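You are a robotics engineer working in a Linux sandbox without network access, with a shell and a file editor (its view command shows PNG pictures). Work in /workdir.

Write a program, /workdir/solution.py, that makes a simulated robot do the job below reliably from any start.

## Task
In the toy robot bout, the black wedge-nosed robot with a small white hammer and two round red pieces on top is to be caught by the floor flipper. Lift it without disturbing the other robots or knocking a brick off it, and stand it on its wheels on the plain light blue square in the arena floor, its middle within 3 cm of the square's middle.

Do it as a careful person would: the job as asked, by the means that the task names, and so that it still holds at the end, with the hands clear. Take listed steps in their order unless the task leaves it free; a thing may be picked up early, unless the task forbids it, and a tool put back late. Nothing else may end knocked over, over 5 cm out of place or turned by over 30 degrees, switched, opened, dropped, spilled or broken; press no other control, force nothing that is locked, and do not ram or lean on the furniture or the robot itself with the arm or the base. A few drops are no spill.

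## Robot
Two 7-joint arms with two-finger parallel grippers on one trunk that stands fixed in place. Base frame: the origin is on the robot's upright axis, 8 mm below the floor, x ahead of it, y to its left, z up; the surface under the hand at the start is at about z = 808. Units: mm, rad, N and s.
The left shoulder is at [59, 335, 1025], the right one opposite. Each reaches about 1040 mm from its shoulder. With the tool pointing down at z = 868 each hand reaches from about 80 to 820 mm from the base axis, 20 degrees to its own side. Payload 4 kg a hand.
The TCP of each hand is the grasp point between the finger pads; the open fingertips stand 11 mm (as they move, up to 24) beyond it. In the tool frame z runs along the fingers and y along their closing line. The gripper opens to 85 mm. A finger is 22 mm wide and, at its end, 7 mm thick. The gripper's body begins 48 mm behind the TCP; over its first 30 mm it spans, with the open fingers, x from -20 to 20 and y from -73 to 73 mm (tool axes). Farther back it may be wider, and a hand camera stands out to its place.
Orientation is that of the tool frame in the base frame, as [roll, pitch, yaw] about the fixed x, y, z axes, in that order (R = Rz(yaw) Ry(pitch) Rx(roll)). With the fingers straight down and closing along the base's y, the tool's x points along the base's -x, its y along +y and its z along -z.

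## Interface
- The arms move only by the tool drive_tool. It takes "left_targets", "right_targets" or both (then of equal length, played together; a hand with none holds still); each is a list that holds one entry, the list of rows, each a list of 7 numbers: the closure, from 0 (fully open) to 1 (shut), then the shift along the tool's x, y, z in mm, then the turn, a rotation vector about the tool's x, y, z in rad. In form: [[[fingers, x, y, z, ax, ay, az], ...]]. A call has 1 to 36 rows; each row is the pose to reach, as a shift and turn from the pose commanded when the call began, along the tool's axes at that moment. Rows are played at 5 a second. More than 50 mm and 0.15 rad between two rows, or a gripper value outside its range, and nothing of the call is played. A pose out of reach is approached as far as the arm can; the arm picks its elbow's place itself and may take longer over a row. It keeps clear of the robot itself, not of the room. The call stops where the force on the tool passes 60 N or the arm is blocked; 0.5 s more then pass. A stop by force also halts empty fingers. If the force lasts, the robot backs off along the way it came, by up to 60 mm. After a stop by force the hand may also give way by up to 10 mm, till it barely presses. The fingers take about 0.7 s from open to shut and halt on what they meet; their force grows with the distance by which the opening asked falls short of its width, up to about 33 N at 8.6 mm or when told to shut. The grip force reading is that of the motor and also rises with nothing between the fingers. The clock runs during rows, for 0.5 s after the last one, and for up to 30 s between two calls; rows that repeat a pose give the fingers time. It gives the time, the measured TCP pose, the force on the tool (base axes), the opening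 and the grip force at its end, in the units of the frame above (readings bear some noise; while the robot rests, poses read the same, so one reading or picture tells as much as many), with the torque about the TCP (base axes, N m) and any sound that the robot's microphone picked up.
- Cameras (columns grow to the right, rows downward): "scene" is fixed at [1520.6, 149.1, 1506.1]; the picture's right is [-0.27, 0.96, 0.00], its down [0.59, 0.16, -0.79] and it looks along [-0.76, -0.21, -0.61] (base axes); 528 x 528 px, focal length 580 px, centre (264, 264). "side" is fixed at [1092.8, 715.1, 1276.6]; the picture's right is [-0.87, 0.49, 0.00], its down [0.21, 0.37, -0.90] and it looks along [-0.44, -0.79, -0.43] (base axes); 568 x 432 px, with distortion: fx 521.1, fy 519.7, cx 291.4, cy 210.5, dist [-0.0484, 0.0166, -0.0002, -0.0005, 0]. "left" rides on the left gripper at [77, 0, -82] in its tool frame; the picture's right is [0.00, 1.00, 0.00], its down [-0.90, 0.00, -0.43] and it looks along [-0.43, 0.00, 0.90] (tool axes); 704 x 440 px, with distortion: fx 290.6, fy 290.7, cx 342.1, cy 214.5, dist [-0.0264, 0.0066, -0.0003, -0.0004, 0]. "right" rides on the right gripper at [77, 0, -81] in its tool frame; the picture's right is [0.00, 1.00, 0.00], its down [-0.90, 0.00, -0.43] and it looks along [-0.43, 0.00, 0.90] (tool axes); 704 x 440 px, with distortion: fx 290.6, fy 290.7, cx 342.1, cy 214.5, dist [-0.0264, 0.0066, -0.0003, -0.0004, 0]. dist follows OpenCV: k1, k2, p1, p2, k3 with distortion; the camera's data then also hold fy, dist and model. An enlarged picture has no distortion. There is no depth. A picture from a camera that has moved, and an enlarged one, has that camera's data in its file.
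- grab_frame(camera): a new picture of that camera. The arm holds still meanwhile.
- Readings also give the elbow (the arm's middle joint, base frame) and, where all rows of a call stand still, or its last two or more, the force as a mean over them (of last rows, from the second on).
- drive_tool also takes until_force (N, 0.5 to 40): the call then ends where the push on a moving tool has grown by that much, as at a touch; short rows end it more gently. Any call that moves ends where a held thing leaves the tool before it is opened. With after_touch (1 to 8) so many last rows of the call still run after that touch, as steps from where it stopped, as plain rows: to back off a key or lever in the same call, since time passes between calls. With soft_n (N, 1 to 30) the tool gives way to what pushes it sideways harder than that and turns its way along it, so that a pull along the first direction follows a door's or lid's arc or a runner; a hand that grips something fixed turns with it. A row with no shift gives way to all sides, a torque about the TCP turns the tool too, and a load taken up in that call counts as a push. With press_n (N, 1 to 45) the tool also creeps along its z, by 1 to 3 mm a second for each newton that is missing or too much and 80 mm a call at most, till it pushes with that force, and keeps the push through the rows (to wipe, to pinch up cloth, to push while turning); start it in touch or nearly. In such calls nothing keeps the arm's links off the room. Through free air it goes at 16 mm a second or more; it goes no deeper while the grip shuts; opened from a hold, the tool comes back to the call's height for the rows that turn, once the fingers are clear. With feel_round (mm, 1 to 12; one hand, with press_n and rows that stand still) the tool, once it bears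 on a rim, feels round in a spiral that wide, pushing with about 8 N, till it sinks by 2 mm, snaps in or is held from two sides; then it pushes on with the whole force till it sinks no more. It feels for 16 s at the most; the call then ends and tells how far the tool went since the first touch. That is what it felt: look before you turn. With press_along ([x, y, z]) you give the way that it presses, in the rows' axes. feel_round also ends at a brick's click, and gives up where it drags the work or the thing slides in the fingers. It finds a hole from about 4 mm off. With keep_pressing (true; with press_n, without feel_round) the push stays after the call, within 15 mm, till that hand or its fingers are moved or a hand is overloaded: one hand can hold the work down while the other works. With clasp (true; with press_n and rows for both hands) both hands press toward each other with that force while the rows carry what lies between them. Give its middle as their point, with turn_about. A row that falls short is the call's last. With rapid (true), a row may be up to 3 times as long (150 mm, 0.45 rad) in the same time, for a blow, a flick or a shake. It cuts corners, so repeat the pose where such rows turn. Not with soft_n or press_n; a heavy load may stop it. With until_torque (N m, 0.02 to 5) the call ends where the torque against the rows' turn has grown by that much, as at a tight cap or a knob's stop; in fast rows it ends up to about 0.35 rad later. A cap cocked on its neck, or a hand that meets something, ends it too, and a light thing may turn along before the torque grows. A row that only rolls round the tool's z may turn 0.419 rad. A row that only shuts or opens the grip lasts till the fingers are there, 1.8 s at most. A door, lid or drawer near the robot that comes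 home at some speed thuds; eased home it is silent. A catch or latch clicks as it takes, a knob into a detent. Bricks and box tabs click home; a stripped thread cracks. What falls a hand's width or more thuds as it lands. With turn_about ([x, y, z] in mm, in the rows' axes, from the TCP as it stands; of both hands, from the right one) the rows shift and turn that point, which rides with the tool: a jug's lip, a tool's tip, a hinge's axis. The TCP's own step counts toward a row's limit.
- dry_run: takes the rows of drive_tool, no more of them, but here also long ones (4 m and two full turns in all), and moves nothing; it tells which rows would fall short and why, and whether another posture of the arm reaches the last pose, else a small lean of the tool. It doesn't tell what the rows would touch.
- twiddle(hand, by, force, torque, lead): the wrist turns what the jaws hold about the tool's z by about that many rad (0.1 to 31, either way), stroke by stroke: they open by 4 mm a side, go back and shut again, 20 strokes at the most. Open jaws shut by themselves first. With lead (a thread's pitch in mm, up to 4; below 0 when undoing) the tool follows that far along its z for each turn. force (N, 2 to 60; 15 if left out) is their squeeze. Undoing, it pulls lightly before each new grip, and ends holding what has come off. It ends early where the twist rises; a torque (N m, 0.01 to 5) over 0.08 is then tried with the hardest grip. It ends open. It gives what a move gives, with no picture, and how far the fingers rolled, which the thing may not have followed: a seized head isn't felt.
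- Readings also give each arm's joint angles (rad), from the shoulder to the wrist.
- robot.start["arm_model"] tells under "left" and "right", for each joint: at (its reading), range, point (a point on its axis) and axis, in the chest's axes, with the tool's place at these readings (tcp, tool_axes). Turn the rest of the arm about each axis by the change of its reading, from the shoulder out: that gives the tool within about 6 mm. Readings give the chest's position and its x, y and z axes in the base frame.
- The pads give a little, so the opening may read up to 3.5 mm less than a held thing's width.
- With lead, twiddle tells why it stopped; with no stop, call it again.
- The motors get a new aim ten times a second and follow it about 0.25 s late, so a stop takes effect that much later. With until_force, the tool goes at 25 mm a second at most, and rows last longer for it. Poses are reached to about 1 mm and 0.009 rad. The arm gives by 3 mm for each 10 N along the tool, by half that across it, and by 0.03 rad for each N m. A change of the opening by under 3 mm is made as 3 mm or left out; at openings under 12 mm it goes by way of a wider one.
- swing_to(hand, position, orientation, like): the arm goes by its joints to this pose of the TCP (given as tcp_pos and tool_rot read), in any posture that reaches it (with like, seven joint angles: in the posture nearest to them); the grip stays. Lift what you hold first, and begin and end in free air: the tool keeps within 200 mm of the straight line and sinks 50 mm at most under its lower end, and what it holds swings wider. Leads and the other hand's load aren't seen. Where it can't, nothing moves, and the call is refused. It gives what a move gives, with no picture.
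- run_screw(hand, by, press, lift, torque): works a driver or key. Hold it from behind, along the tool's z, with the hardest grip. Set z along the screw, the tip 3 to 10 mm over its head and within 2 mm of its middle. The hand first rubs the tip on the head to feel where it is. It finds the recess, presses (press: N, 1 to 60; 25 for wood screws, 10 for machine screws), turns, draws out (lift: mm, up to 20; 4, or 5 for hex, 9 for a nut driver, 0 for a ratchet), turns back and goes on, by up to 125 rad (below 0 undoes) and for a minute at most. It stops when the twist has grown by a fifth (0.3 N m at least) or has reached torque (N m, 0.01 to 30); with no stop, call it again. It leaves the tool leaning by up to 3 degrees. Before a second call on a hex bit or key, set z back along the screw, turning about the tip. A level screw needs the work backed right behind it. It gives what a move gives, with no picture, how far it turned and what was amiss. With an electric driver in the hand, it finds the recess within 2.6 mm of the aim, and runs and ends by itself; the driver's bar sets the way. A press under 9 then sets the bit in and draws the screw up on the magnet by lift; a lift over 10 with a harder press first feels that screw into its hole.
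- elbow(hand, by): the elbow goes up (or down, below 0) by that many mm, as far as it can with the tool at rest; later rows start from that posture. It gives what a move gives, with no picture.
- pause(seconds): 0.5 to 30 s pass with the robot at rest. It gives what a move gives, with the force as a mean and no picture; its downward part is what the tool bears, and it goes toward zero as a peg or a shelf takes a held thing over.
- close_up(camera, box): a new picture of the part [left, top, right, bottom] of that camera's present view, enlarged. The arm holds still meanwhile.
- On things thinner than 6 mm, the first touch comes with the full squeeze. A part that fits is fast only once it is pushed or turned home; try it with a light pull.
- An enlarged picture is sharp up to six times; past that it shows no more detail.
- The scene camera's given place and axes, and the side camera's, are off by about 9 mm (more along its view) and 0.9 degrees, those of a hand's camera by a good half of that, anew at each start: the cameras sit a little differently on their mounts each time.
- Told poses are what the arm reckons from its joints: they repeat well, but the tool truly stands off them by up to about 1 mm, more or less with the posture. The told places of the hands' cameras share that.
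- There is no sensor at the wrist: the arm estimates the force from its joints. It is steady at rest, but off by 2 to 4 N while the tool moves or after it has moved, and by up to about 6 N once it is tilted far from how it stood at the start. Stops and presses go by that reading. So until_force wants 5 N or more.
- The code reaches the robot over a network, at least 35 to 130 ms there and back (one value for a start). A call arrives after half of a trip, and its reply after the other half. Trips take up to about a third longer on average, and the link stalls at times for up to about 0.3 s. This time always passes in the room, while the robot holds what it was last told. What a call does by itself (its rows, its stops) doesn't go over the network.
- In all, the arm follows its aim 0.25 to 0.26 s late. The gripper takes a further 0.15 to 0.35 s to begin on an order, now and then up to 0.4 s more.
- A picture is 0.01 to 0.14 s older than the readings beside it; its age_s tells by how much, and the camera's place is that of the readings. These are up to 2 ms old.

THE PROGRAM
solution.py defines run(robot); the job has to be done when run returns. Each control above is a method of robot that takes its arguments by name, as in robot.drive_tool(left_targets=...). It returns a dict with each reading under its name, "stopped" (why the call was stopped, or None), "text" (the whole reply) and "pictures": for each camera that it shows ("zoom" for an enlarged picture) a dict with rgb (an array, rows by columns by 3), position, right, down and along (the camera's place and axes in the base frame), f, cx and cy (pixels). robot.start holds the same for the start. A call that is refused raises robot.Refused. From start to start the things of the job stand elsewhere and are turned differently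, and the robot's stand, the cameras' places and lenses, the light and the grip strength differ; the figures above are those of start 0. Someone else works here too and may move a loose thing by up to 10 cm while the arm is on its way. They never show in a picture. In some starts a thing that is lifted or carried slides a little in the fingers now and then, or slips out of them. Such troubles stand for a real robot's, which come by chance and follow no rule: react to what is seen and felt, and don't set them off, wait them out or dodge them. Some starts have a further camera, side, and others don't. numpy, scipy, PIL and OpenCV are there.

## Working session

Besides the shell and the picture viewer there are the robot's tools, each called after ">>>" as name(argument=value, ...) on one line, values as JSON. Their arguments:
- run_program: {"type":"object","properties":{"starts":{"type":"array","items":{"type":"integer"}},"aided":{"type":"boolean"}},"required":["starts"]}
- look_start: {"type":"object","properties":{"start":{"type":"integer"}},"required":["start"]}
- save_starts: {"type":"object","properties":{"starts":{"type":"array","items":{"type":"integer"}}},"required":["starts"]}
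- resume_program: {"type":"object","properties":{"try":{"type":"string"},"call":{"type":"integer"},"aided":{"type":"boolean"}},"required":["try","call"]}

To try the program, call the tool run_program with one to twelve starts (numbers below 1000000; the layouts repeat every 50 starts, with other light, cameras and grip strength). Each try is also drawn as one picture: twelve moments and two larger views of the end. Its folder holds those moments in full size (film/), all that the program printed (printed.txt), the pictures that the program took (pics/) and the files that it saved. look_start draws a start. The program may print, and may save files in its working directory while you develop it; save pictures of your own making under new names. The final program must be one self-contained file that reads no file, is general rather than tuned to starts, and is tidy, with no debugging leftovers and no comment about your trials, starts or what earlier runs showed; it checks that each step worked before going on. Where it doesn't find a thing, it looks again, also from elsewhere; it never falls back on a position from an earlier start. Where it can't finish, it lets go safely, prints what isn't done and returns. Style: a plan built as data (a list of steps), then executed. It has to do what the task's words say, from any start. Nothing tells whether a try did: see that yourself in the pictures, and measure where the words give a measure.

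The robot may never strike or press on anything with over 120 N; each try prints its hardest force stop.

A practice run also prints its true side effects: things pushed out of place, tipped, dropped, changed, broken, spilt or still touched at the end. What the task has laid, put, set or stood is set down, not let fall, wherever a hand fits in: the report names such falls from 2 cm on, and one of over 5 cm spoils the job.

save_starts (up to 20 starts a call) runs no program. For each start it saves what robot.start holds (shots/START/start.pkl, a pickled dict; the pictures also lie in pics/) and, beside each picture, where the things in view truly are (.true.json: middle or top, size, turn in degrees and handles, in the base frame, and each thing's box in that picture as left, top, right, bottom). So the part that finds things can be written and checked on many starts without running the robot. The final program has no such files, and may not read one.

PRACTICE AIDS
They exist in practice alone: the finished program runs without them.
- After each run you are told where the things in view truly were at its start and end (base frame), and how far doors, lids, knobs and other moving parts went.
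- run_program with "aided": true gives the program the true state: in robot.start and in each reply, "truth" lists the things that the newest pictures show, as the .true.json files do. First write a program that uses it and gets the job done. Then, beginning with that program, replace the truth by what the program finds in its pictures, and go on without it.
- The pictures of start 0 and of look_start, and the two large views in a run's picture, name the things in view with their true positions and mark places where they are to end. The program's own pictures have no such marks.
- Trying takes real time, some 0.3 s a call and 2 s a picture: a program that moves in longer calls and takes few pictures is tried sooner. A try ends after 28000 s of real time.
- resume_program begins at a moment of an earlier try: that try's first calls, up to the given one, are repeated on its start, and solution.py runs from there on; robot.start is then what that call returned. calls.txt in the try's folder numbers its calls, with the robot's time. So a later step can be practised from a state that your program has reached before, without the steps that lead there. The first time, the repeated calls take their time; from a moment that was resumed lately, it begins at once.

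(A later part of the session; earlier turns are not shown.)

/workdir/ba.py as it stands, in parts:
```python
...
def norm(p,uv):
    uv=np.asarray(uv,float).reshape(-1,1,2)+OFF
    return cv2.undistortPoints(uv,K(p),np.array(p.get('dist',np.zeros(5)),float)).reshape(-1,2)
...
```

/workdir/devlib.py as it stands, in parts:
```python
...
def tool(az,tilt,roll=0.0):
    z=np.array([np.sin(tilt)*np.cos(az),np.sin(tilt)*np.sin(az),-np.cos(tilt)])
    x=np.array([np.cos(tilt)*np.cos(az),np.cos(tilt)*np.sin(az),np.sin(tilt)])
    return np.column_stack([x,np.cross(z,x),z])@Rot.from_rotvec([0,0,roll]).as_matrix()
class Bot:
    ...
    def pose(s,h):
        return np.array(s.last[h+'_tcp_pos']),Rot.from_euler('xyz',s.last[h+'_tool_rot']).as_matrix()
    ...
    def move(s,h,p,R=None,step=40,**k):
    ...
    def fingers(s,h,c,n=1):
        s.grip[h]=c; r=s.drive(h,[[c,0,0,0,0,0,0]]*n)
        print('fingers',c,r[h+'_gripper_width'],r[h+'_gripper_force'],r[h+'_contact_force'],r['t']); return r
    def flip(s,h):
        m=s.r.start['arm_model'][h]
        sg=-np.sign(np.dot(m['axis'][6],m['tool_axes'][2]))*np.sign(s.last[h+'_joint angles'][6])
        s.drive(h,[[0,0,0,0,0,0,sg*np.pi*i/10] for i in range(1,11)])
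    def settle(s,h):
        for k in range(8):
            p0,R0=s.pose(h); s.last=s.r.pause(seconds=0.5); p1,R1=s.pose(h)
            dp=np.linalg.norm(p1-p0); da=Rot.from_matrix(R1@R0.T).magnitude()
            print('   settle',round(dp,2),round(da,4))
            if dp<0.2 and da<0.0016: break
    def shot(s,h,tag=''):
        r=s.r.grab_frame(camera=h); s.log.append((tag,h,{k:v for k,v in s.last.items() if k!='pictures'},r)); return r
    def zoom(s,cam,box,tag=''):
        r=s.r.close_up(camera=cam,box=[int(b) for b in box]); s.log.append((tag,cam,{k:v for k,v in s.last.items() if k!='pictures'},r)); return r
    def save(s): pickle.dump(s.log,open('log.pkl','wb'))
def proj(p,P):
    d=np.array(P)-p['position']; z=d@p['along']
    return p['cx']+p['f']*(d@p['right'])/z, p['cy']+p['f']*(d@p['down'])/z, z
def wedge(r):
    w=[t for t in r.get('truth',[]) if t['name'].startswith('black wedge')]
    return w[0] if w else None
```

```bash
cd /workdir; cat >> devlib.py <<'E'
SH={'left':np.array([59,335,1025.]),'right':np.array([59,-335,1025.])}
def Rz(a): return Rot.from_euler('z',a).as_matrix()
def grip_pose(kind,pose,tilt,dz=0,lean=np.radians(5)):
    if kind=='B':
        R=Rot.from_euler('y',-lean).as_matrix()@tool(np.pi/2,tilt); c=np.array([-8.3,14,30.8])
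        p=c-R@np.array([-6,0,9.1])
    else:
        R=tool(0,tilt); c=np.array([-6,0,10.]); p=c-R@np.array([-6,0,9.1])
    Z=Rz(pose[3]); return Z@p+np.array(pose[:3])+[0,0,dz],Z@R
def stretch(h,p,R): return np.linalg.norm(p-309.5*R[:,2]-SH[h])
def best_tilt(h,kind,poses):
    for t in np.radians(np.arange(15,58,1)):
        if all(stretch(h,*grip_pose(kind,q,t,dz))<726 for q in poses for dz in (0,40)): return t
    raise Exception('no tilt')
def tell(b,h,tag):
    r=b.shot(h,tag)
    print(tag,[(t['name'][-12:],t['centre'],t.get('yaw'),t.get('tilt'),t.get('now')) for t in r['truth'] if 'wedge' in t['name'] or 'red armour' in t['name'] or 'hammer' in t['name']])
    w=wedge(r)
    for cam in ('scene','side'):
        u,v,z=proj(b.r.start['pictures'][cam],w['centre']); hh=60
        try: b.zoom(cam,[u-hh,v-hh,u+hh,v+hh],tag)
        except b.r.Refused as e: print(e)
    return w
E
cat devlib.py > solution.py; cat >> solution.py <<'E'
def run(robot):
    b=Bot(robot); w=wedge(robot.start)
    g=[t for t in robot.start['truth'] if t['name'].startswith('blue floor')][0]; G=np.array(g['top']); z0=G[2]
    D=np.radians
    for h in ('right','left'):
        b.move(h,[450,330 if h=='left' else -330,1100])
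    for h,kind in (('right','B'),('left','A')):
        b.flip(h)
        src=(*w['centre'][:2],z0,D(w['yaw']))
        dst=(830,max(0,G[1]-400),z0,D(-45)) if h=='right' else (G[0],G[1],z0,0)
        t=best_tilt(h,kind,[src,dst]); print('tilt',np.degrees(t))
        p,R=grip_pose(kind,src,t); b.move(h,p+[-50,30,150],R)
        b.move(h,p+[0,25,40],R); b.settle(h); w=tell(b,h,'hover')
        src=(*w['centre'][:2],z0,D(w['yaw']))
        b.move(h,*grip_pose(kind,src,t,35),step=10)
        b.move(h,*grip_pose(kind,src,t),step=5,until_force=6); b.settle(h); tell(b,h,'down')
        b.fingers(h,0.25); tell(b,h,'shut')
        b.move(h,*grip_pose(kind,src,t,15 if kind=='B' else 30),step=5); tell(b,h,'lift')
        if h=='right': b.move(h,*grip_pose(kind,(src[0]-20,src[1]+50,z0,src[3]),t,15),step=15)
        b.move(h,*grip_pose(kind,dst,t,15 if kind=='B' else 30),step=12); tell(b,h,'there')
        b.move(h,*grip_pose(kind,dst,t,0),step=4,until_force=6)
        b.fingers(h,0)
        p,R=grip_pose(kind,dst,t,40); b.move(h,p,R,step=8); w=tell(b,h,'end')
        b.move(h,p+[-60,0,120],R)
        b.move(h,[520,330 if h=='left' else -330,1100],tool(0,0.4))
    b.save()
E
```

```text
(no output)
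```

>>> run_program(starts=[5,16], aided=true)

```text
start 5: the program ran to its end; ended at 78 s after 74 calls; force stops 0; side effects: none; picture: runs/007_start5/film.png
truly, at the start (base frame, mm): black wedge toy robot middle [981.0, -270.0, 825.0], turned -83.0 degrees; blue floor flipper square top [936.0, 196.0, 803.0], turned -84.0 degrees; blue armour brick middle [634.0, -205.0, 845.0], turned 31.0 degrees; green flipper toy robot rear wheels middle [637.0, -203.0, 815.0], turned to -0.0 degrees (shut 0.0, open 360.0); green flipper toy robot middle [669.0, -184.0, 822.0], turned 31.0 degrees; thin black rod middle [640.0, 113.0, 805.0], turned -84.0 degrees; grey scoop of the green robot middle [683.0, -175.0, 828.0], turned to -0.0 degrees (shut 0.0, open 70.0); green flipper toy robot front wheels middle [675.0, -180.0, 815.0], turned to -0.0 degrees (shut 0.0, open 360.0); yellow armour brick middle [616.0, -8.0, 845.0], turned -14.0 degrees; red spinner toy robot rear wheels middle [620.0, -9.0, 815.0], turned to 0.0 degrees (shut 0.0, open 360.0); grey flywheel middle [659.0, -19.0, 847.0], turned to 0.0 degrees (shut 0.0, open 360.0); red spinner toy robot middle [650.0, -16.0, 824.0], turned -14.0 degrees; red spinner toy robot front wheels middle [662.0, -19.0, 815.0], turned to 0.0 degrees (shut 0.0, open 360.0); blue armour brick middle [649.0, -579.0, 845.0], turned 16.0 degrees; white flipper toy robot rear wheels middle [653.0, -577.0, 815.0], turned to -0.0 degrees (shut 0.0, open 360.0); white flipper toy robot middle [688.0, -567.0, 822.0], turned 16.0 degrees
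truly, at the end (base frame, mm): black wedge toy robot middle [936.0, 196.0, 825.0], turned 0.0 degrees; blue floor flipper square top [936.0, 196.0, 803.0], turned -84.0 degrees; blue armour brick middle [634.0, -205.0, 845.0], turned 31.0 degrees; green flipper toy robot rear wheels middle [637.0, -203.0, 815.0], turned to -0.0 degrees (shut 0.0, open 360.0); green flipper toy robot middle [669.0, -184.0, 822.0], turned 31.0 degrees; grey scoop of the green robot middle [683.0, -175.0, 828.0], turned to -0.0 degrees (shut 0.0, open 70.0); green flipper toy robot front wheels middle [675.0, -180.0, 815.0], turned to -0.0 degrees (shut 0.0, open 360.0); blue armour brick middle [649.0, -579.0, 845.0], turned 16.0 degrees; thin black rod middle [640.0, 113.0, 805.0], turned -84.0 degrees; white flipper toy robot middle [688.0, -567.0, 822.0], turned 16.0 degrees; white flipper toy robot rear wheels middle [653.0, -577.0, 815.0], turned to -0.0 degrees (shut 0.0, open 360.0); grey scoop of the white robot middle [704.0, -562.0, 828.0], turned to -0.0 degrees (shut 0.0, open 70.0); white flipper toy robot front wheels middle [695.0, -565.0, 815.0], turned to -0.0 degrees (shut 0.0, open 360.0); yellow armour brick middle [616.0, -8.0, 845.0], turned -14.0 degrees; grey flywheel middle [659.0, -19.0, 847.0], turned to 0.0 degrees (shut 0.0, open 360.0); red spinner toy robot middle [650.0, -16.0, 824.0], turned -14.0 degrees
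truly, parts that move: green flipper toy robot rear wheels turns from 0 (shut) to 360 (open) degrees: -0 at the start, -0 to -0 on the way, -0 at the end; grey scoop of the green robot turns from 0 (shut) to 70 (open) degrees: -0 at the start, -0 to -0 on the way, -0 at the end; green flipper toy robot front wheels turns from 0 (shut) to 360 (open) degrees: -0 at the start, -0 to -0 on the way, -0 at the end; red spinner toy robot rear wheels turns from 0 (shut) to 360 (open) degrees: 0 at the start, 0 to 0 on the way, 0 at the end; grey flywheel turns from 0 (shut) to 360 (open) degrees: 0 at the start, 0 to 0 on the way, 0 at the end; red spinner toy robot front wheels turns from 0 (shut) to 360 (open) degrees: 0 at the start, 0 to 0 on the way, 0 at the end; white flipper toy robot rear wheels turns from 0 (shut) to 360 (open) degrees: -0 at the start, -0 to -0 on the way, -0 at the end; grey scoop of the white robot turns from 0 (shut) to 70 (open) degrees: -0 at the start, -0 to -0 on the way, -0 at the end
6.   5. 824.] err [-0.  -0.2 -0.1] [ 0.004 -0.001 -0.   ] F [0.6, 4.1, 0.7] q [0.539, 1.206, 0.716, 0.812, -1.169, 0.915, 0.967] elb [402.0, 133.1, 1171.1] t 56.1
   settle 0.52 0.0
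   settle 0.1 0.0
down [('ge toy robot', [830.0, 1.0, 825.0], -44.0, 0, None), ('front wheels', [843.0, -10.0, 815.0], None, None, 2.5), ('e hammer arm', [841.0, 12.0, 844.0], None, None, -0.0), ('armour brick', [795.0, -1.0, 840.0], -44.0, 0, None)]
fingers 0.25 75.9 26.5 [0.5, 4.2, 1.0] 59.9
shut [('ge toy robot', [830.0, 1.0, 825.0], -44.0, 0, None), ('front wheels', [843.0, -10.0, 815.0], None, None, 3.5), ('e hammer arm', [841.0, 12.0, 844.0], None, None, -0.0), ('armour brick', [795.0, -1.0, 840.0], -44.0, 0, None)]
move left [826.   5. 854.] err [ 0.6  0.2 -0.2] [ 0.004 -0.001 -0.   ] F [0.9, 1.1, -2.3] q [0.545, 1.178, 0.757, 0.785, -1.166, 0.97, 0.93] elb [397.9, 134.0, 1182.0] t 62.2
lift [('ge toy robot', [831.0, 1.0, 854.0], -44.0, 0, None), ('front wheels', [844.0, -10.0, 844.0], None, None, 0.4), ('e hammer arm', [842.0, 13.0, 874.0], None, None, -0.0), ('armour brick', [795.0, -1.0, 869.0], -44.0, 0, None)]
move left [930. 196. 854.] err [-0.4  0.3 -1.2] [-0.001  0.004 -0.002] F [0.0, 1.3, -1.4] q [0.36, 1.337, 1.051, 0.442, -1.021, 1.0, 0.028] elb [447.0, 194.0, 1116.8] t 67.1
there [('ge toy robot', [936.0, 197.0, 853.0], 0.0, 0, None), ('front wheels', [953.0, 198.0, 843.0], None, None, 0.4), ('e hammer arm', [936.0, 213.0, 872.0], None, None, -0.0), ('armour brick', [912.0, 171.0, 868.0], 0.0, 0, None)]
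move left [930. 196. 824.] err [-0.5 -0.8  0.4] [-0.001 -0.003  0.004] F [1.7, 1.8, -0.5] q [0.377, 1.363, 1.031, 0.492, -1.025, 0.937, 0.047] elb [446.9, 185.9, 1106.0] t 70.0
fingers 0 85.1 0.1 [1.6, 2.3, -0.3] 71.4
move left [930. 196. 864.] err [ 0.2  0.2 -0.6] [-0.001 -0.003  0.004] F [1.2, 1.8, -1.8] q [0.356, 1.323, 1.037, 0.433, -0.995, 1.009, 0.01] elb [447.1, 195.0, 1123.2] t 73.2
end [('ge toy robot', [936.0, 196.0, 825.0], 0.0, 0, None), ('e hammer arm', [936.0, 212.0, 844.0], None, None, -0.0), ('armour brick', [912.0, 170.0, 840.0], 0.0, 0, None), ('front wheels', [953.0, 197.0, 815.0], None, None, -0.1)]
move left [870. 196. 984.] err [0.5 0.6 0.6] [-0.003  0.004 -0.004] F [0.9, 2.5, -0.6] q [0.497, 1.075, 1.103, 0.723, -0.997, 1.1, 0.157] elb [392.1, 160.1, 1220.1] t 75.1
move left [ 520  330 1100] err [-0.2  0.  -0.7] [ 0.    -0.002 -0.002] F [2.6, 0.3, -0.9] q [1.262, 0.293, 1.63, 1.721, -0.475, 1.08, 0.468] elb [110.0, 212.0, 1426.0] t 77.9

start 16: the program ran to its end; ended at 81 s after 72 calls; force stops 0; side effects: none; picture: runs/007_start16/film.png
truly, at the start (base frame, mm): black wedge toy robot middle [829.0, -175.0, 831.0], turned -90.0 degrees; blue floor flipper square top [934.0, 367.0, 809.0], turned -91.0 degrees; yellow armour brick middle [591.0, 204.0, 851.0], turned -21.0 degrees; grey flywheel middle [632.0, 189.0, 853.0], turned to 0.0 degrees (shut 0.0, open 360.0); red spinner toy robot rear wheels middle [594.0, 203.0, 821.0], turned to 0.0 degrees (shut 0.0, open 360.0); red spinner toy robot middle [623.0, 192.0, 831.0], turned -21.0 degrees; red spinner toy robot front wheels middle [636.0, 187.0, 821.0], turned to 0.0 degrees (shut 0.0, open 360.0); thin black rod middle [630.0, 321.0, 811.0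], turned -91.0 degrees; blue armour brick middle [584.0, 6.0, 851.0], turned 24.0 degrees; grey scoop of the green robot middle [637.0, 30.0, 834.0], turned to -0.0 degrees (shut 0.0, open 70.0); green flipper toy robot middle [622.0, 23.0, 828.0], turned 24.0 degrees; green flipper toy robot rear wheels middle [588.0, 8.0, 821.0], turned to -0.0 degrees (shut 0.0, open 360.0); green flipper toy robot front wheels middle [628.0, 26.0, 821.0], turned to -0.0 degrees (shut 0.0, open 360.0); trophy cup middle [543.0, -690.0, 862.0], turned -101.0 degrees; blue armour brick middle [552.0, -366.0, 851.0], turned 9.0 degrees; white flipper toy robot rear wheels middle [556.0, -365.0, 821.0], turned to -0.0 degrees (shut 0.0, open 360.0)
truly, at the end (base frame, mm): black wedge toy robot middle [935.0, 367.0, 831.0], turned 0.0 degrees; blue floor flipper square top [934.0, 367.0, 809.0], turned -91.0 degrees; blue armour brick middle [552.0, -366.0, 851.0], turned 9.0 degrees; white flipper toy robot middle [593.0, -359.0, 828.0], turned 9.0 degrees; grey scoop of the white robot middle [610.0, -356.0, 834.0], turned to -0.0 degrees (shut 0.0, open 70.0); yellow armour brick middle [591.0, 204.0, 851.0], turned -21.0 degrees; grey flywheel middle [632.0, 189.0, 853.0], turned to 0.0 degrees (shut 0.0, open 360.0); thin black rod middle [630.0, 321.0, 811.0], turned -91.0 degrees; red spinner toy robot rear wheels middle [594.0, 203.0, 821.0], turned to 0.0 degrees (shut 0.0, open 360.0); red spinner toy robot middle [623.0, 192.0, 831.0], turned -21.0 degrees; red spinner toy robot front wheels middle [636.0, 187.0, 821.0], turned to 0.0 degrees (shut 0.0, open 360.0); sponge middle [732.0, -333.0, 826.0]; dial middle [831.0, -414.0, 857.0], turned to 0.0 degrees (shut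 0.0, open 355.0); blue armour brick middle [584.0, 6.0, 851.0], turned 24.0 degrees; grey scoop of the green robot middle [637.0, 30.0, 834.0], turned to -0.0 degrees (shut 0.0, open 70.0); kitchen timer middle [831.0, -414.0, 827.0], turned -81.0 degrees
truly, parts that move: grey flywheel turns from 0 (shut) to 360 (open) degrees: 0 at the start, 0 to 0 on the way, 0 at the end; red spinner toy robot rear wheels turns from 0 (shut) to 360 (open) degrees: 0 at the start, 0 to 0 on the way, 0 at the end; red spinner toy robot front wheels turns from 0 (shut) to 360 (open) degrees: 0 at the start, 0 to 0 on the way, 0 at the end; grey scoop of the green robot turns from 0 (shut) to 70 (open) degrees: -0 at the start, -0 to -0 on the way, -0 at the end; green flipper toy robot rear wheels turns from 0 (shut) to 360 (open) degrees: -0 at the start, -0 to -0 on the way, -0 at the end; green flipper toy robot front wheels turns from 0 (shut) to 360 (open) degrees: -0 at the start, -0 to -0 on the way, -0 at the end; white flipper toy robot rear wheels turns from 0 (shut) to 360 (open) degrees: -0 at the start, -0 to -0 on the way, -0 at the end; grey scoop of the white robot turns from 0 (shut) to 70 (open) degrees: -0 at the start, -0 to -0 on the way, -0 at the end
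els', [844.0, -12.0, 821.0], None, None, 1.7), ('e hammer arm', [842.0, 11.0, 851.0], None, None, -0.0), ('armour brick', [795.0, -1.0, 846.0], -45.0, 0, None)]
fingers 0.25 76.0 31.8 [0.4, 0.3, -0.3] 59.4
shut [('ge toy robot', [831.0, 0.0, 831.0], -45.0, 0, None), (' rear wheels', [817.0, 15.0, 821.0], None, None, 6.2), ('front wheels', [844.0, -12.0, 821.0], None, None, 2.5), ('e hammer arm', [842.0, 11.0, 851.0], None, None, -0.0), ('armour brick', [795.0, -1.0, 846.0], -45.0, 0, None)]
move left [827.   4. 860.] err [ 0.3 -0.2 -0.1] [ 0.003 -0.001  0.003] F [0.6, 0.2, -1.8] q [0.52, 1.213, 0.792, 0.644, -1.11, 1.073, 0.824] elb [407.0, 139.6, 1168.1] t 62.0
lift [('ge toy robot', [832.0, -1.0, 860.0], -45.0, 1, None), (' rear wheels', [818.0, 15.0, 850.0], None, None, 5.7), ('front wheels', [845.0, -12.0, 850.0], None, None, -0.4), ('e hammer arm', [843.0, 11.0, 879.0], None, None, -0.0), ('armour brick', [796.0, -2.0, 875.0], -45.0, 1, None)]
move left [929. 367. 860.] err [ 1.5 -0.3 -1.7] [-0.001 -0.003 -0.004] F [0.1, -0.4, -2.3] q [0.096, 1.319, 0.984, 0.4, -1.077, 1.082, 0.272] elb [467.9, 299.0, 1124.0] t 69.8
there [('ge toy robot', [936.0, 367.0, 859.0], -1.0, 0, None), (' rear wheels', [915.0, 368.0, 848.0], None, None, 5.7), ('front wheels', [953.0, 368.0, 849.0], None, None, -0.4), ('e hammer arm', [936.0, 383.0, 878.0], None, None, -0.0), ('armour brick', [911.0, 341.0, 874.0], -1.0, 0, None)]
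move left [929. 367. 830.] err [0.4 0.1 1.1] [-0.001 -0.003 -0.004] F [-0.3, 1.0, -1.5] q [0.113, 1.339, 0.962, 0.459, -1.082, 1.025, 0.311] elb [469.0, 292.0, 1116.0] t 72.6
fingers 0 85.1 0.0 [0.0, 0.0, -1.3] 73.9
move left [929. 367. 870.] err [ 0.2  0.4 -0.6] [ 0.003  0.009 -0.005] F [0.6, 1.5, -1.1] q [0.075, 1.316, 0.974, 0.34, -1.042, 1.124, 0.232] elb [468.2, 308.1, 1126.1] t 75.7
end [('ge toy robot', [935.0, 367.0, 831.0], 0.0, 0, None), ('e hammer arm', [935.0, 383.0, 851.0], None, None, -0.0), ('armour brick', [910.0, 341.0, 846.0], 0.0, 0, None), (' rear wheels', [914.0, 368.0, 821.0], None, None, 4.6), ('front wheels', [952.0, 368.0, 821.0], None, None, -1.3)]
450 is not a number from 0 to 432
move left [869. 367. 990.] err [-1.  -0.7  0.2] [-0.001 -0.007  0.002] F [1.1, -0.1, 0.0] q [0.223, 1.033, 1.004, 0.719, -1.014, 1.159, 0.4] elb [417.1, 257.9, 1236.1] t 77.8
move left [ 520  330 1100] err [1.1 1.1 1.2] [ 0.001  0.002 -0.003] F [1.3, -0.4, -0.1] q [1.244, 0.286, 1.607, 1.71, -0.461, 1.084, 0.457] elb [111.1, 216.0, 1427.0] t 80.7
```

```bash
cd /workdir; for s in 5 16; do grep -v settle runs/007_start$s/printed.txt | head -22 | cut -c1-250; done; python3 - <<'E'
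import pickle
from PIL import Image
M=Image.new('RGB',(1680,1500))
row=0
for s,tag,n in ((5,'shut',0),(16,'down',0),(5,'shut',1)):
    log=pickle.load(open(f'/workdir/runs/007_start{s}/log.pkl','rb'))
    L=[l for l in log if l[0]==tag][3*n:3*n+3]
    x=0
    for l in L:
        im=Image.fromarray(list(l[3]['pictures'].values())[0]['rgb']); 
        if im.width==704: im=im.crop((50,0,630,440))
        M.paste(im,(x,row*500)); x+=im.width
    row+=1
M.save('/workdir/pics/z.png')
E
```

```text
move right [ 450 -330 1100] err [-0.3 -0.4  0.3] [0. 0. 0.] F [1.3, 1.2, 0.3] q [-0.819, 0.386, -1.197, 1.456, 0.358, 1.539, 2.779] elb [157.8, -448.0, 1417.0] t 1.6
move left [ 450  330 1100] err [-0.3  0.4  0.9] [0. 0. 0.] F [1.4, -0.5, -0.9] q [-0.6, 0.262, -0.787, 1.459, 0.183, 1.494, 2.955] elb [142.1, 394.9, 1431.9] t 3.2
tilt 44.0
move right [ 942. -229.  994.] err [ 0.1 -1.   0.1] [-0.006 -0.     0.003] F [1.5, 3.1, -1.2] q [0.349, 1.08, 0.808, 0.651, -0.819, 0.813, 0.316] elb [412.9, -208.9, 1218.9] t 9.8
move right [ 992. -234.  884.] err [0.7 0.5 0.3] [ 0.002 -0.003 -0.   ] F [-0.3, 0.5, 0.8] q [0.236, 1.347, 0.843, 0.342, -0.867, 0.789, 0.195] elb [462.1, -241.0, 1113.3] t 11.4
hover [('ge toy robot', [981.0, -270.0, 825.0], -83.0, 0, None), ('e hammer arm', [996.0, -267.0, 844.0], None, None, -0.0), ('armour brick', [952.0, -249.0, 840.0], -83.0, 0, None), ('front wheels', [984.0, -287.0, 815.0], None, None, 0.0)]
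move right [ 992. -259.  879.] err [-0.1 -0.5  0.8] [ 0.004 -0.003  0.001] F [1.4, 1.2, -0.2] q [0.215, 1.33, 0.801, 0.407, -0.887, 0.754, 0.281] elb [462.0, -250.0, 1120.9] t 15.4
move right [ 992. -259.  844.] err [-0.1  0.1 -0.5] [-0.006  0.004 -0.005] F [1.1, 1.0, 0.7] q [0.222, 1.374, 0.792, 0.419, -0.88, 0.707, 0.278] elb [465.0, -246.0, 1102.9] t 17.8
down [('ge toy robot', [981.0, -270.0, 825.0], -83.0, 0, None), ('e hammer arm', [996.0, -267.0, 844.0], None, None, -0.0), ('front wheels', [984.0, -287.0, 815.0], None, None, 0.0), ('armour brick', [952.0, -249.0, 840.0], -83.0, 0, None)]
fingers 0.25 78.8 27.2 [0.4, 0.7, 0.6] 21.3
shut [('ge toy robot', [981.0, -270.0, 825.0], -83.0, 0, None), ('e hammer arm', [996.0, -267.0, 844.0], None, None, -0.0), ('front wheels', [984.0, -287.0, 815.0], None, None, -1.2), ('armour brick', [952.0, -249.0, 840.0], -83.0, 0, None)]
move right [ 992. -259.  859.] err [ 0.1 -0.4 -0.1] [-0.001 -0.002  0.001] F [-0.7, 1.2, -0.2] q [0.218, 1.351, 0.782, 0.424, -0.878, 0.717, 0.291] elb [462.9, -247.8, 1111.9] t 23.0
lift [('ge toy robot', [981.0, -270.0, 840.0], -82.0, 0, None), ('e hammer arm', [997.0, -268.0, 859.0], None, None, -0.0), ('front wheels', [985.0, -287.0, 829.0], None, None, -1.7), ('armour brick', [952.0, -249.0, 855.0], -82.0, 0, None)]
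move right [ 972. -209.  859.] err [-0.4 -0.  -0.7] [ 0.001 -0.002  0.   ] F [1.6, 0.3, -0.4] q [0.339, 1.297, 0.771, 0.588, -0.862, 0.644, 0.284] elb [446.1, -201.7, 1134.0] t 25.0
move right [832.  15. 859.] err [0.2 0.1 1.5] [ 0.002 -0.001 -0.005] F [-0.3, 0.9, -1.4] q [0.431, 1.052, 0.244, 1.033, -1.018, 0.499, 1.208] elb [394.9, -182.1, 1231.9] t 30.4
there [('ge toy robot', [830.0, 0.0, 842.0], -44.0, 1, None), ('e hammer arm', [841.0, 12.0, 861.0], None, None, -0.0), ('front wheels', [843.0, -11.0, 831.0], None, None, -1.7), ('armour brick', [794.0, -1.0, 857.0], -44.0, 1, None)]
move right [832.  15. 844.] err [ 0.1  0.8 -0.2] [ 0.001 -0.     0.006] F [0.4, 1.5, 0.5] q [0.417, 1.077, 0.215, 1.033, -1.026, 0.478, 1.244] elb [402.1, -184.9, 1223.1] t 32.5
fingers 0 85.1 0.1 [0.2, 1.8, 0.0] 33.7
move right [832.  15. 884.] err [ 0.3 -0.3  0.9] [ 0.002  0.    -0.002] F [0.6, 1.2, 0.1] q [0.452, 1.026, 0.304, 1.018, -1.014, 0.555, 1.166] elb [386.9, -178.0, 1240.9] t 35.7
end [('ge toy robot', [830.0, 1.0, 825.0], -44.0, 0, None), ('e hammer arm', [841.0, 12.0, 844.0], None, None, -0.0), ('armour brick', [795.0, -1.0, 840.0], -44.0, 0, None), (' rear wheels', [816.0, 16.0, 815.0], None, None, -6.2), ('front wheels', [
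move right [ 772.   15. 1004.] err [-0.3  0.6 -0.5] [-0.003  0.001 -0.003] F [0.7, 1.1, -0.8] q [0.552, 0.768, 0.386, 1.168, -0.881, 0.646, 1.014] elb [314.1, -181.1, 1326.1] t 37.6
move right [ 520 -330 1100] err [ 1.9 -1.   1.1] [-0.001  0.002  0.004] F [1.1, 1.0, -1.9] q [0.916, 0.096, 1.028, 1.702, -0.141, 0.998, 0.152] elb [95.1, -299.1, 1443.1] t 40.6
move right [ 450 -330 1100] err [0.6 0.3 0.2] [-0.    -0.     0.002] F [0.9, -1.4, 0.1] q [0.312, 0.185, 0.393, 1.487, -0.07, 1.484, -3.06] elb [137.9, -311.0, 1437.9] t 2.4
move left [ 450  330 1100] err [-0.6  0.8  0.7] [-0.    -0.002  0.002] F [-0.3, 0.0, -1.0] q [-0.323, 0.206, -0.403, 1.47, 0.08, 1.482, 3.063] elb [136.8, 362.0, 1436.8] t 4.1
tilt 27.0
move right [ 794. -136. 1001.] err [-0.2 -0.3 -1. ] [ 0.     0.003 -0.004] F [0.8, 1.4, 0.5] q [0.103, 0.974, -0.824, 0.761, 1.007, 1.267, -0.668] elb [403.8, -301.9, 1265.1] t 10.7
move right [ 844. -141.  891.] err [ 0.1  0.3 -0.1] [0.    0.005 0.005] F [0.2, 2.5, -0.8] q [0.12, 1.175, -0.789, 0.658, 1.061, 1.14, -0.639] elb [445.1, -290.8, 1191.0] t 12.4
hover [('ge toy robot', [829.0, -175.0, 831.0], -90.0, 0, None), ('e hammer arm', [845.0, -174.0, 851.0], None, None, -0.0), ('armour brick', [803.0, -151.0, 846.0], -90.0, 0, None), (' rear wheels', [830.0, -154.0, 821.0], None, None, -0.0)]
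move right [ 844. -166.  886.] err [-0.3 -0.2  0.6] [ 0.003 -0.004 -0.003] F [-0.4, 2.0, 0.3] q [0.063, 1.15, -0.78, 0.745, 1.061, 1.087, -0.66] elb [441.9, -313.1, 1201.1] t 15.4
move right [ 844. -166.  851.] err [ 0.5 -0.5 -0.5] [ 0.003 -0.004 -0.005] F [-0.1, 2.8, 1.9] q [0.052, 1.192, -0.78, 0.785, 1.108, 1.033, -0.709] elb [448.9, -317.1, 1184.9] t 17.9
down [('ge toy robot', [829.0, -175.0, 831.0], -90.0, 0, None), ('e hammer arm', [845.0, -174.0, 851.0], None, None, -0.0), (' rear wheels', [830.0, -154.0, 821.0], None, None, -0.0), ('armour brick', [803.0, -151.0, 846.0], -90.0, 0, None)]
fingers 0.25 78.8 32.0 [-0.9, 3.1, 2.4] 22.1
shut [('ge toy robot', [829.0, -176.0, 831.0], -90.0, 0, None), ('e hammer arm', [845.0, -175.0, 851.0], None, None, -0.0), (' rear wheels', [830.0, -155.0, 821.0], None, None, 5.4), ('armour brick', [803.0, -151.0, 846.0], -90.0, 0, None)]
move right [ 844. -166.  866.] err [ 0.3  1.2 -1.1] [-0.003  0.003 -0.002] F [0.6, 0.1, 0.2] q [0.063, 1.18, -0.784, 0.752, 1.089, 1.072, -0.679] elb [447.0, -313.0, 1189.1] t 24.2
lift [('ge toy robot', [829.0, -175.0, 846.0], -90.0, 0, None), ('e hammer arm', [845.0, -174.0, 865.0], None, None, -0.0), (' rear wheels', [830.0, -154.0, 836.0], None, None, 5.4), ('armour brick', [803.0, -150.0, 861.0], -90.0, 0, None)]
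move right [ 824. -116.  866.] err [-0.   0.4 -0.1] [ 0.002 -0.002 -0.003] F [0.3, 2.3, -0.7] q [0.138, 1.159, -0.752, 0.789, 1.089, 1.07, -0.775] elb [441.1, -284.0, 1197.0] t 26.5
move right [834.  17. 866.] err [-0.1 -1.  -0.1] [-0.002 -0.     0.003] F [-0.2, 1.4, -1.1] q [0.236, 1.332, -1.031, 0.41, 0.97, 1.11, 0.229] elb [457.9, -242.9, 1129.2] t 29.9
there [('ge toy robot', [830.0, -2.0, 847.0], -45.0, 0, None), ('e hammer arm', [841.0, 10.0, 866.0], None, None, -0.0), (' rear wheels', [816.0, 14.0, 836.0], None, None, 5.4), ('armour brick', [794.0, -3.0, 862.0], -45.0, 0, None)]
move right [834.  17. 851.] err [ 0.1 -0.2  0.9] [-0.002 -0.    -0.007] F [-0.3, 2.0, -0.1] q [0.232, 1.344, -1.018, 0.433, 0.972, 1.082, 0.206] elb [460.1, -243.9, 1124.0] t 32.0
fingers 0 85.1 0.1 [-0.4, 1.9, 0.8] 33.2
move right [834.  17. 891.] err [-0.4  0.5 -0.6] [-0.     0.     0.002] F [1.2, 2.0, -0.6] q [0.262, 1.312, -1.023, 0.346, 0.942, 1.164, 0.26] elb [453.9, -233.0, 1137.0] t 35.1
end [('ge toy robot', [831.0, 0.0, 831.0], -45.0, 0, None), ('e hammer arm', [842.0, 11.0, 851.0], None, None, -0.0), ('armour brick', [795.0, -1.0, 846.0], -45.0, 0, None), (' rear wheels', [817.0, 15.0, 821.0], None, None, 5.4), ('front wheels', [8
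move right [ 774.   17. 1011.] err [ 0.1 -1.1  0.8] [-0.001 -0.002  0.002] F [1.4, 0.5, -0.6] q [0.194, 1.079, -1.066, 0.569, 0.937, 1.262, 0.112] elb [422.9, -267.1, 1227.9] t 37.2
move right [ 520 -330 1100] err [ 0.3  0.4 -0.6] [ 0.001  0.005 -0.003] F [0.8, 2.2, 0.0] q [-1.077, 0.347, -1.433, 1.656, 0.513, 1.082, -0.449] elb [114.9, -456.1, 1423.1] t 40.5
```

View /workdir/pics/z.png

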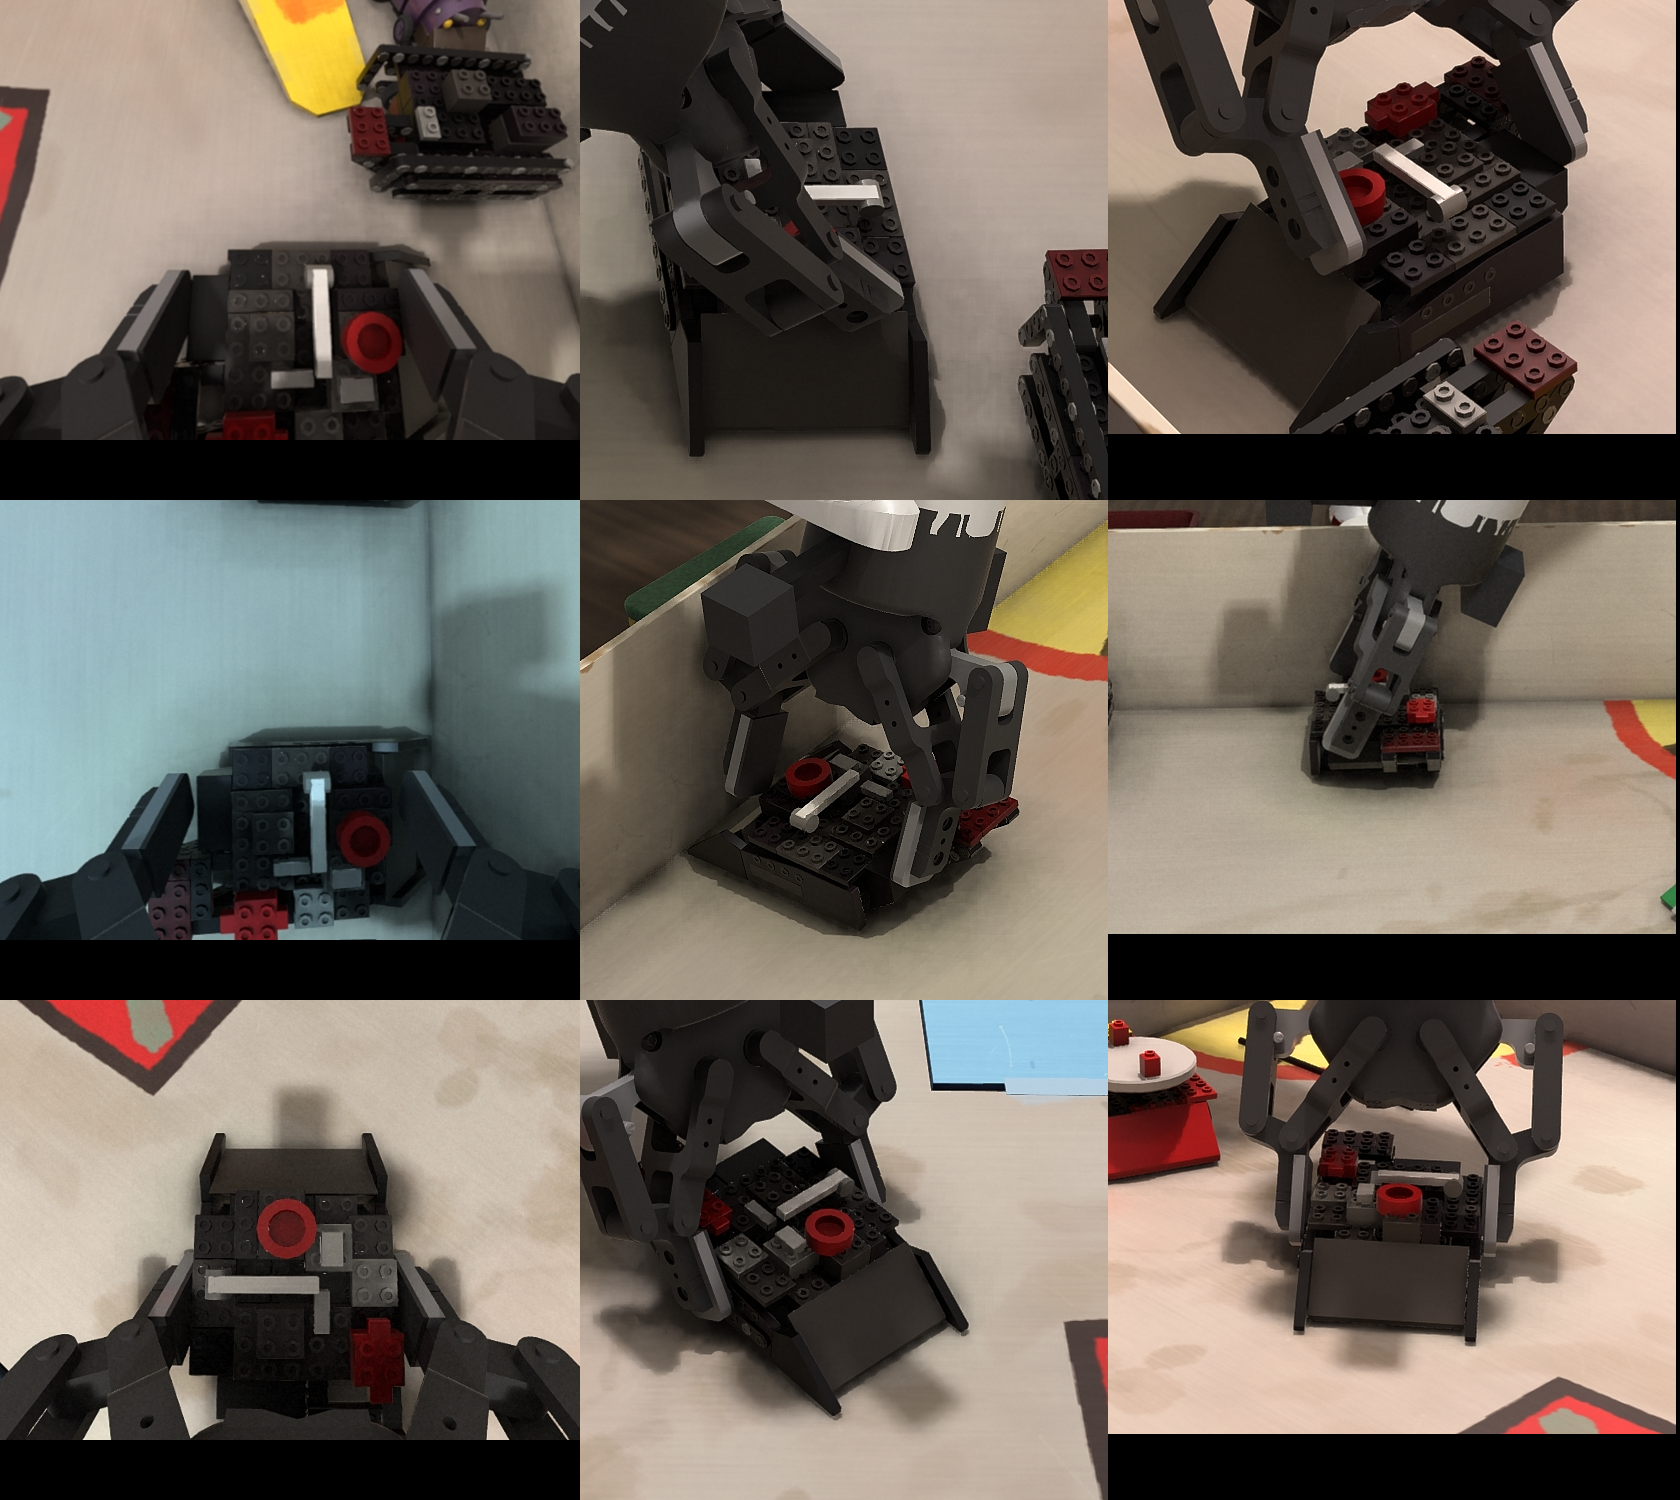

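```bash
cd /workdir; cat devlib.py > solution.py; cat >> solution.py <<'E'
import builtins
LOG=open('log.txt','w')
def print(*a): builtins.print(*a,file=LOG,flush=True)
def see(b,h,tag,w=None):
    r=b.shot(h,tag); w=wedge(r) or w
    print('SEE',tag,b.last['t'],[(t['name'][-12:],t['centre'],t.get('yaw'),t.get('tilt')) for t in r['truth'] if t['name'] in('black wedge toy robot','red armour brick')],b.last[h+'_gripper_width'])
    return w
def reach_tilt(h,p,az,lo=25):
    for t in np.radians(np.arange(lo,60)):
        if stretch(h,p,tool(az,t))<720: break
    return tool(az,t)
def run(robot):
    b=Bot(robot)
    try: go(b,robot)
    finally:
        b.log.insert(0,('start','scene',{},robot.start)); b.save()
def look(b,h,w,z0,az):
    for k in range(3):
        c=np.array(w['centre']); p=np.array([*c[:2],z0+150])-Rz(az)@[70,0,0]
        b.move(h,p,reach_tilt(h,p,az)); b.settle(h); w=see(b,h,'look',w)
        if np.linalg.norm(c-w['centre'])<10: break
    u,v,z=proj(b.log[-1][3]['pictures'][h],c); hh=80*290/z
    b.zoom(h,[max(0,u-hh*1.6),max(0,v-hh),min(704,u+hh*1.6),min(440,v+hh)],'toy')
    return w
def go(b,robot):
    w=wedge(robot.start)
    g=[t for t in robot.start['truth'] if t['name'].startswith('blue floor')][0]; G=np.array(g['top']); z0=G[2]
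    D=np.radians; A=Rz(D(g['yaw']+90))
    for h in ('right','left'):
        p,R=b.pose(h); b.move(h,[p[0],p[1],1100]); b.flip(h)
        b.move(h,[520,400 if h=='left' else -330,1100],tool(0,0.4))
    for h,ps in (('left',[(-60,-60,200),(-170,-200,180)]),('right',[(-180,-330,180)])):
        for q in ps:
            p=G+A@q; b.move(h,p,reach_tilt(h,p,D(g['yaw']+90),45 if q[2]<190 else 25)); b.settle(h); w=see(b,h,'survey',w)
        b.zoom(h,[160,200,520,425],'fingers')
        if h=='left': b.move(h,[520,400,1100],tool(0,0.4))
    for h,kind in (('right','B'),('left','A')):
      for attempt in range(4):
        w=look(b,h,w,z0,D(w['yaw']+(90 if kind=='B' else 0)))
        src=(*w['centre'][:2],z0,D(w['yaw']))
        dst=(*(G+A@[-120,max(-420,-G[1]),0])[:2],z0,D(-45)) if h=='right' else (G[0],G[1],z0,0)
        t=best_tilt(h,kind,[src,dst]); print('tilt',np.degrees(t))
        up=32 if kind=='B' else 48
        b.move(h,*grip_pose(kind,src,t,up),step=25); b.settle(h); w2=see(b,h,'hover',w)
        if np.linalg.norm(np.subtract(w2['centre'],w['centre']))>2: w=w2; continue
        b.move(h,*grip_pose(kind,src,t),step=5,until_force=6); w=see(b,h,'down',w)
        b.fingers(h,0.25)
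        H=15 if kind=='B' else 30
        b.move(h,*grip_pose(kind,src,t,H),step=5); w=see(b,h,'lift',w)
        if h=='right' and not b.last['stopped']: b.move(h,*grip_pose(kind,(src[0]-10,src[1]+40,z0,src[3]),t,H),step=15)
        if not b.last['stopped']: b.move(h,*grip_pose(kind,dst,t,H),step=12)
        w=see(b,h,'there',w)
        lost=b.last[h+'_gripper_width']<70 or b.last['stopped']
        if not lost: b.move(h,*grip_pose(kind,dst,t,-5),step=3,until_force=6); w=see(b,h,'touch',w)
        b.fingers(h,0)
        p,R=b.pose(h); b.move(h,p+[0,0,50],R,step=10); w=see(b,h,'end',w)
        w=look(b,h,w,z0,D(w['yaw']+(90 if kind=='B' else 0)))
        if not lost: break
      b.move(h,[520,400 if h=='left' else -330,1100],tool(0,0.4))
E
```

```text
(no output)
```

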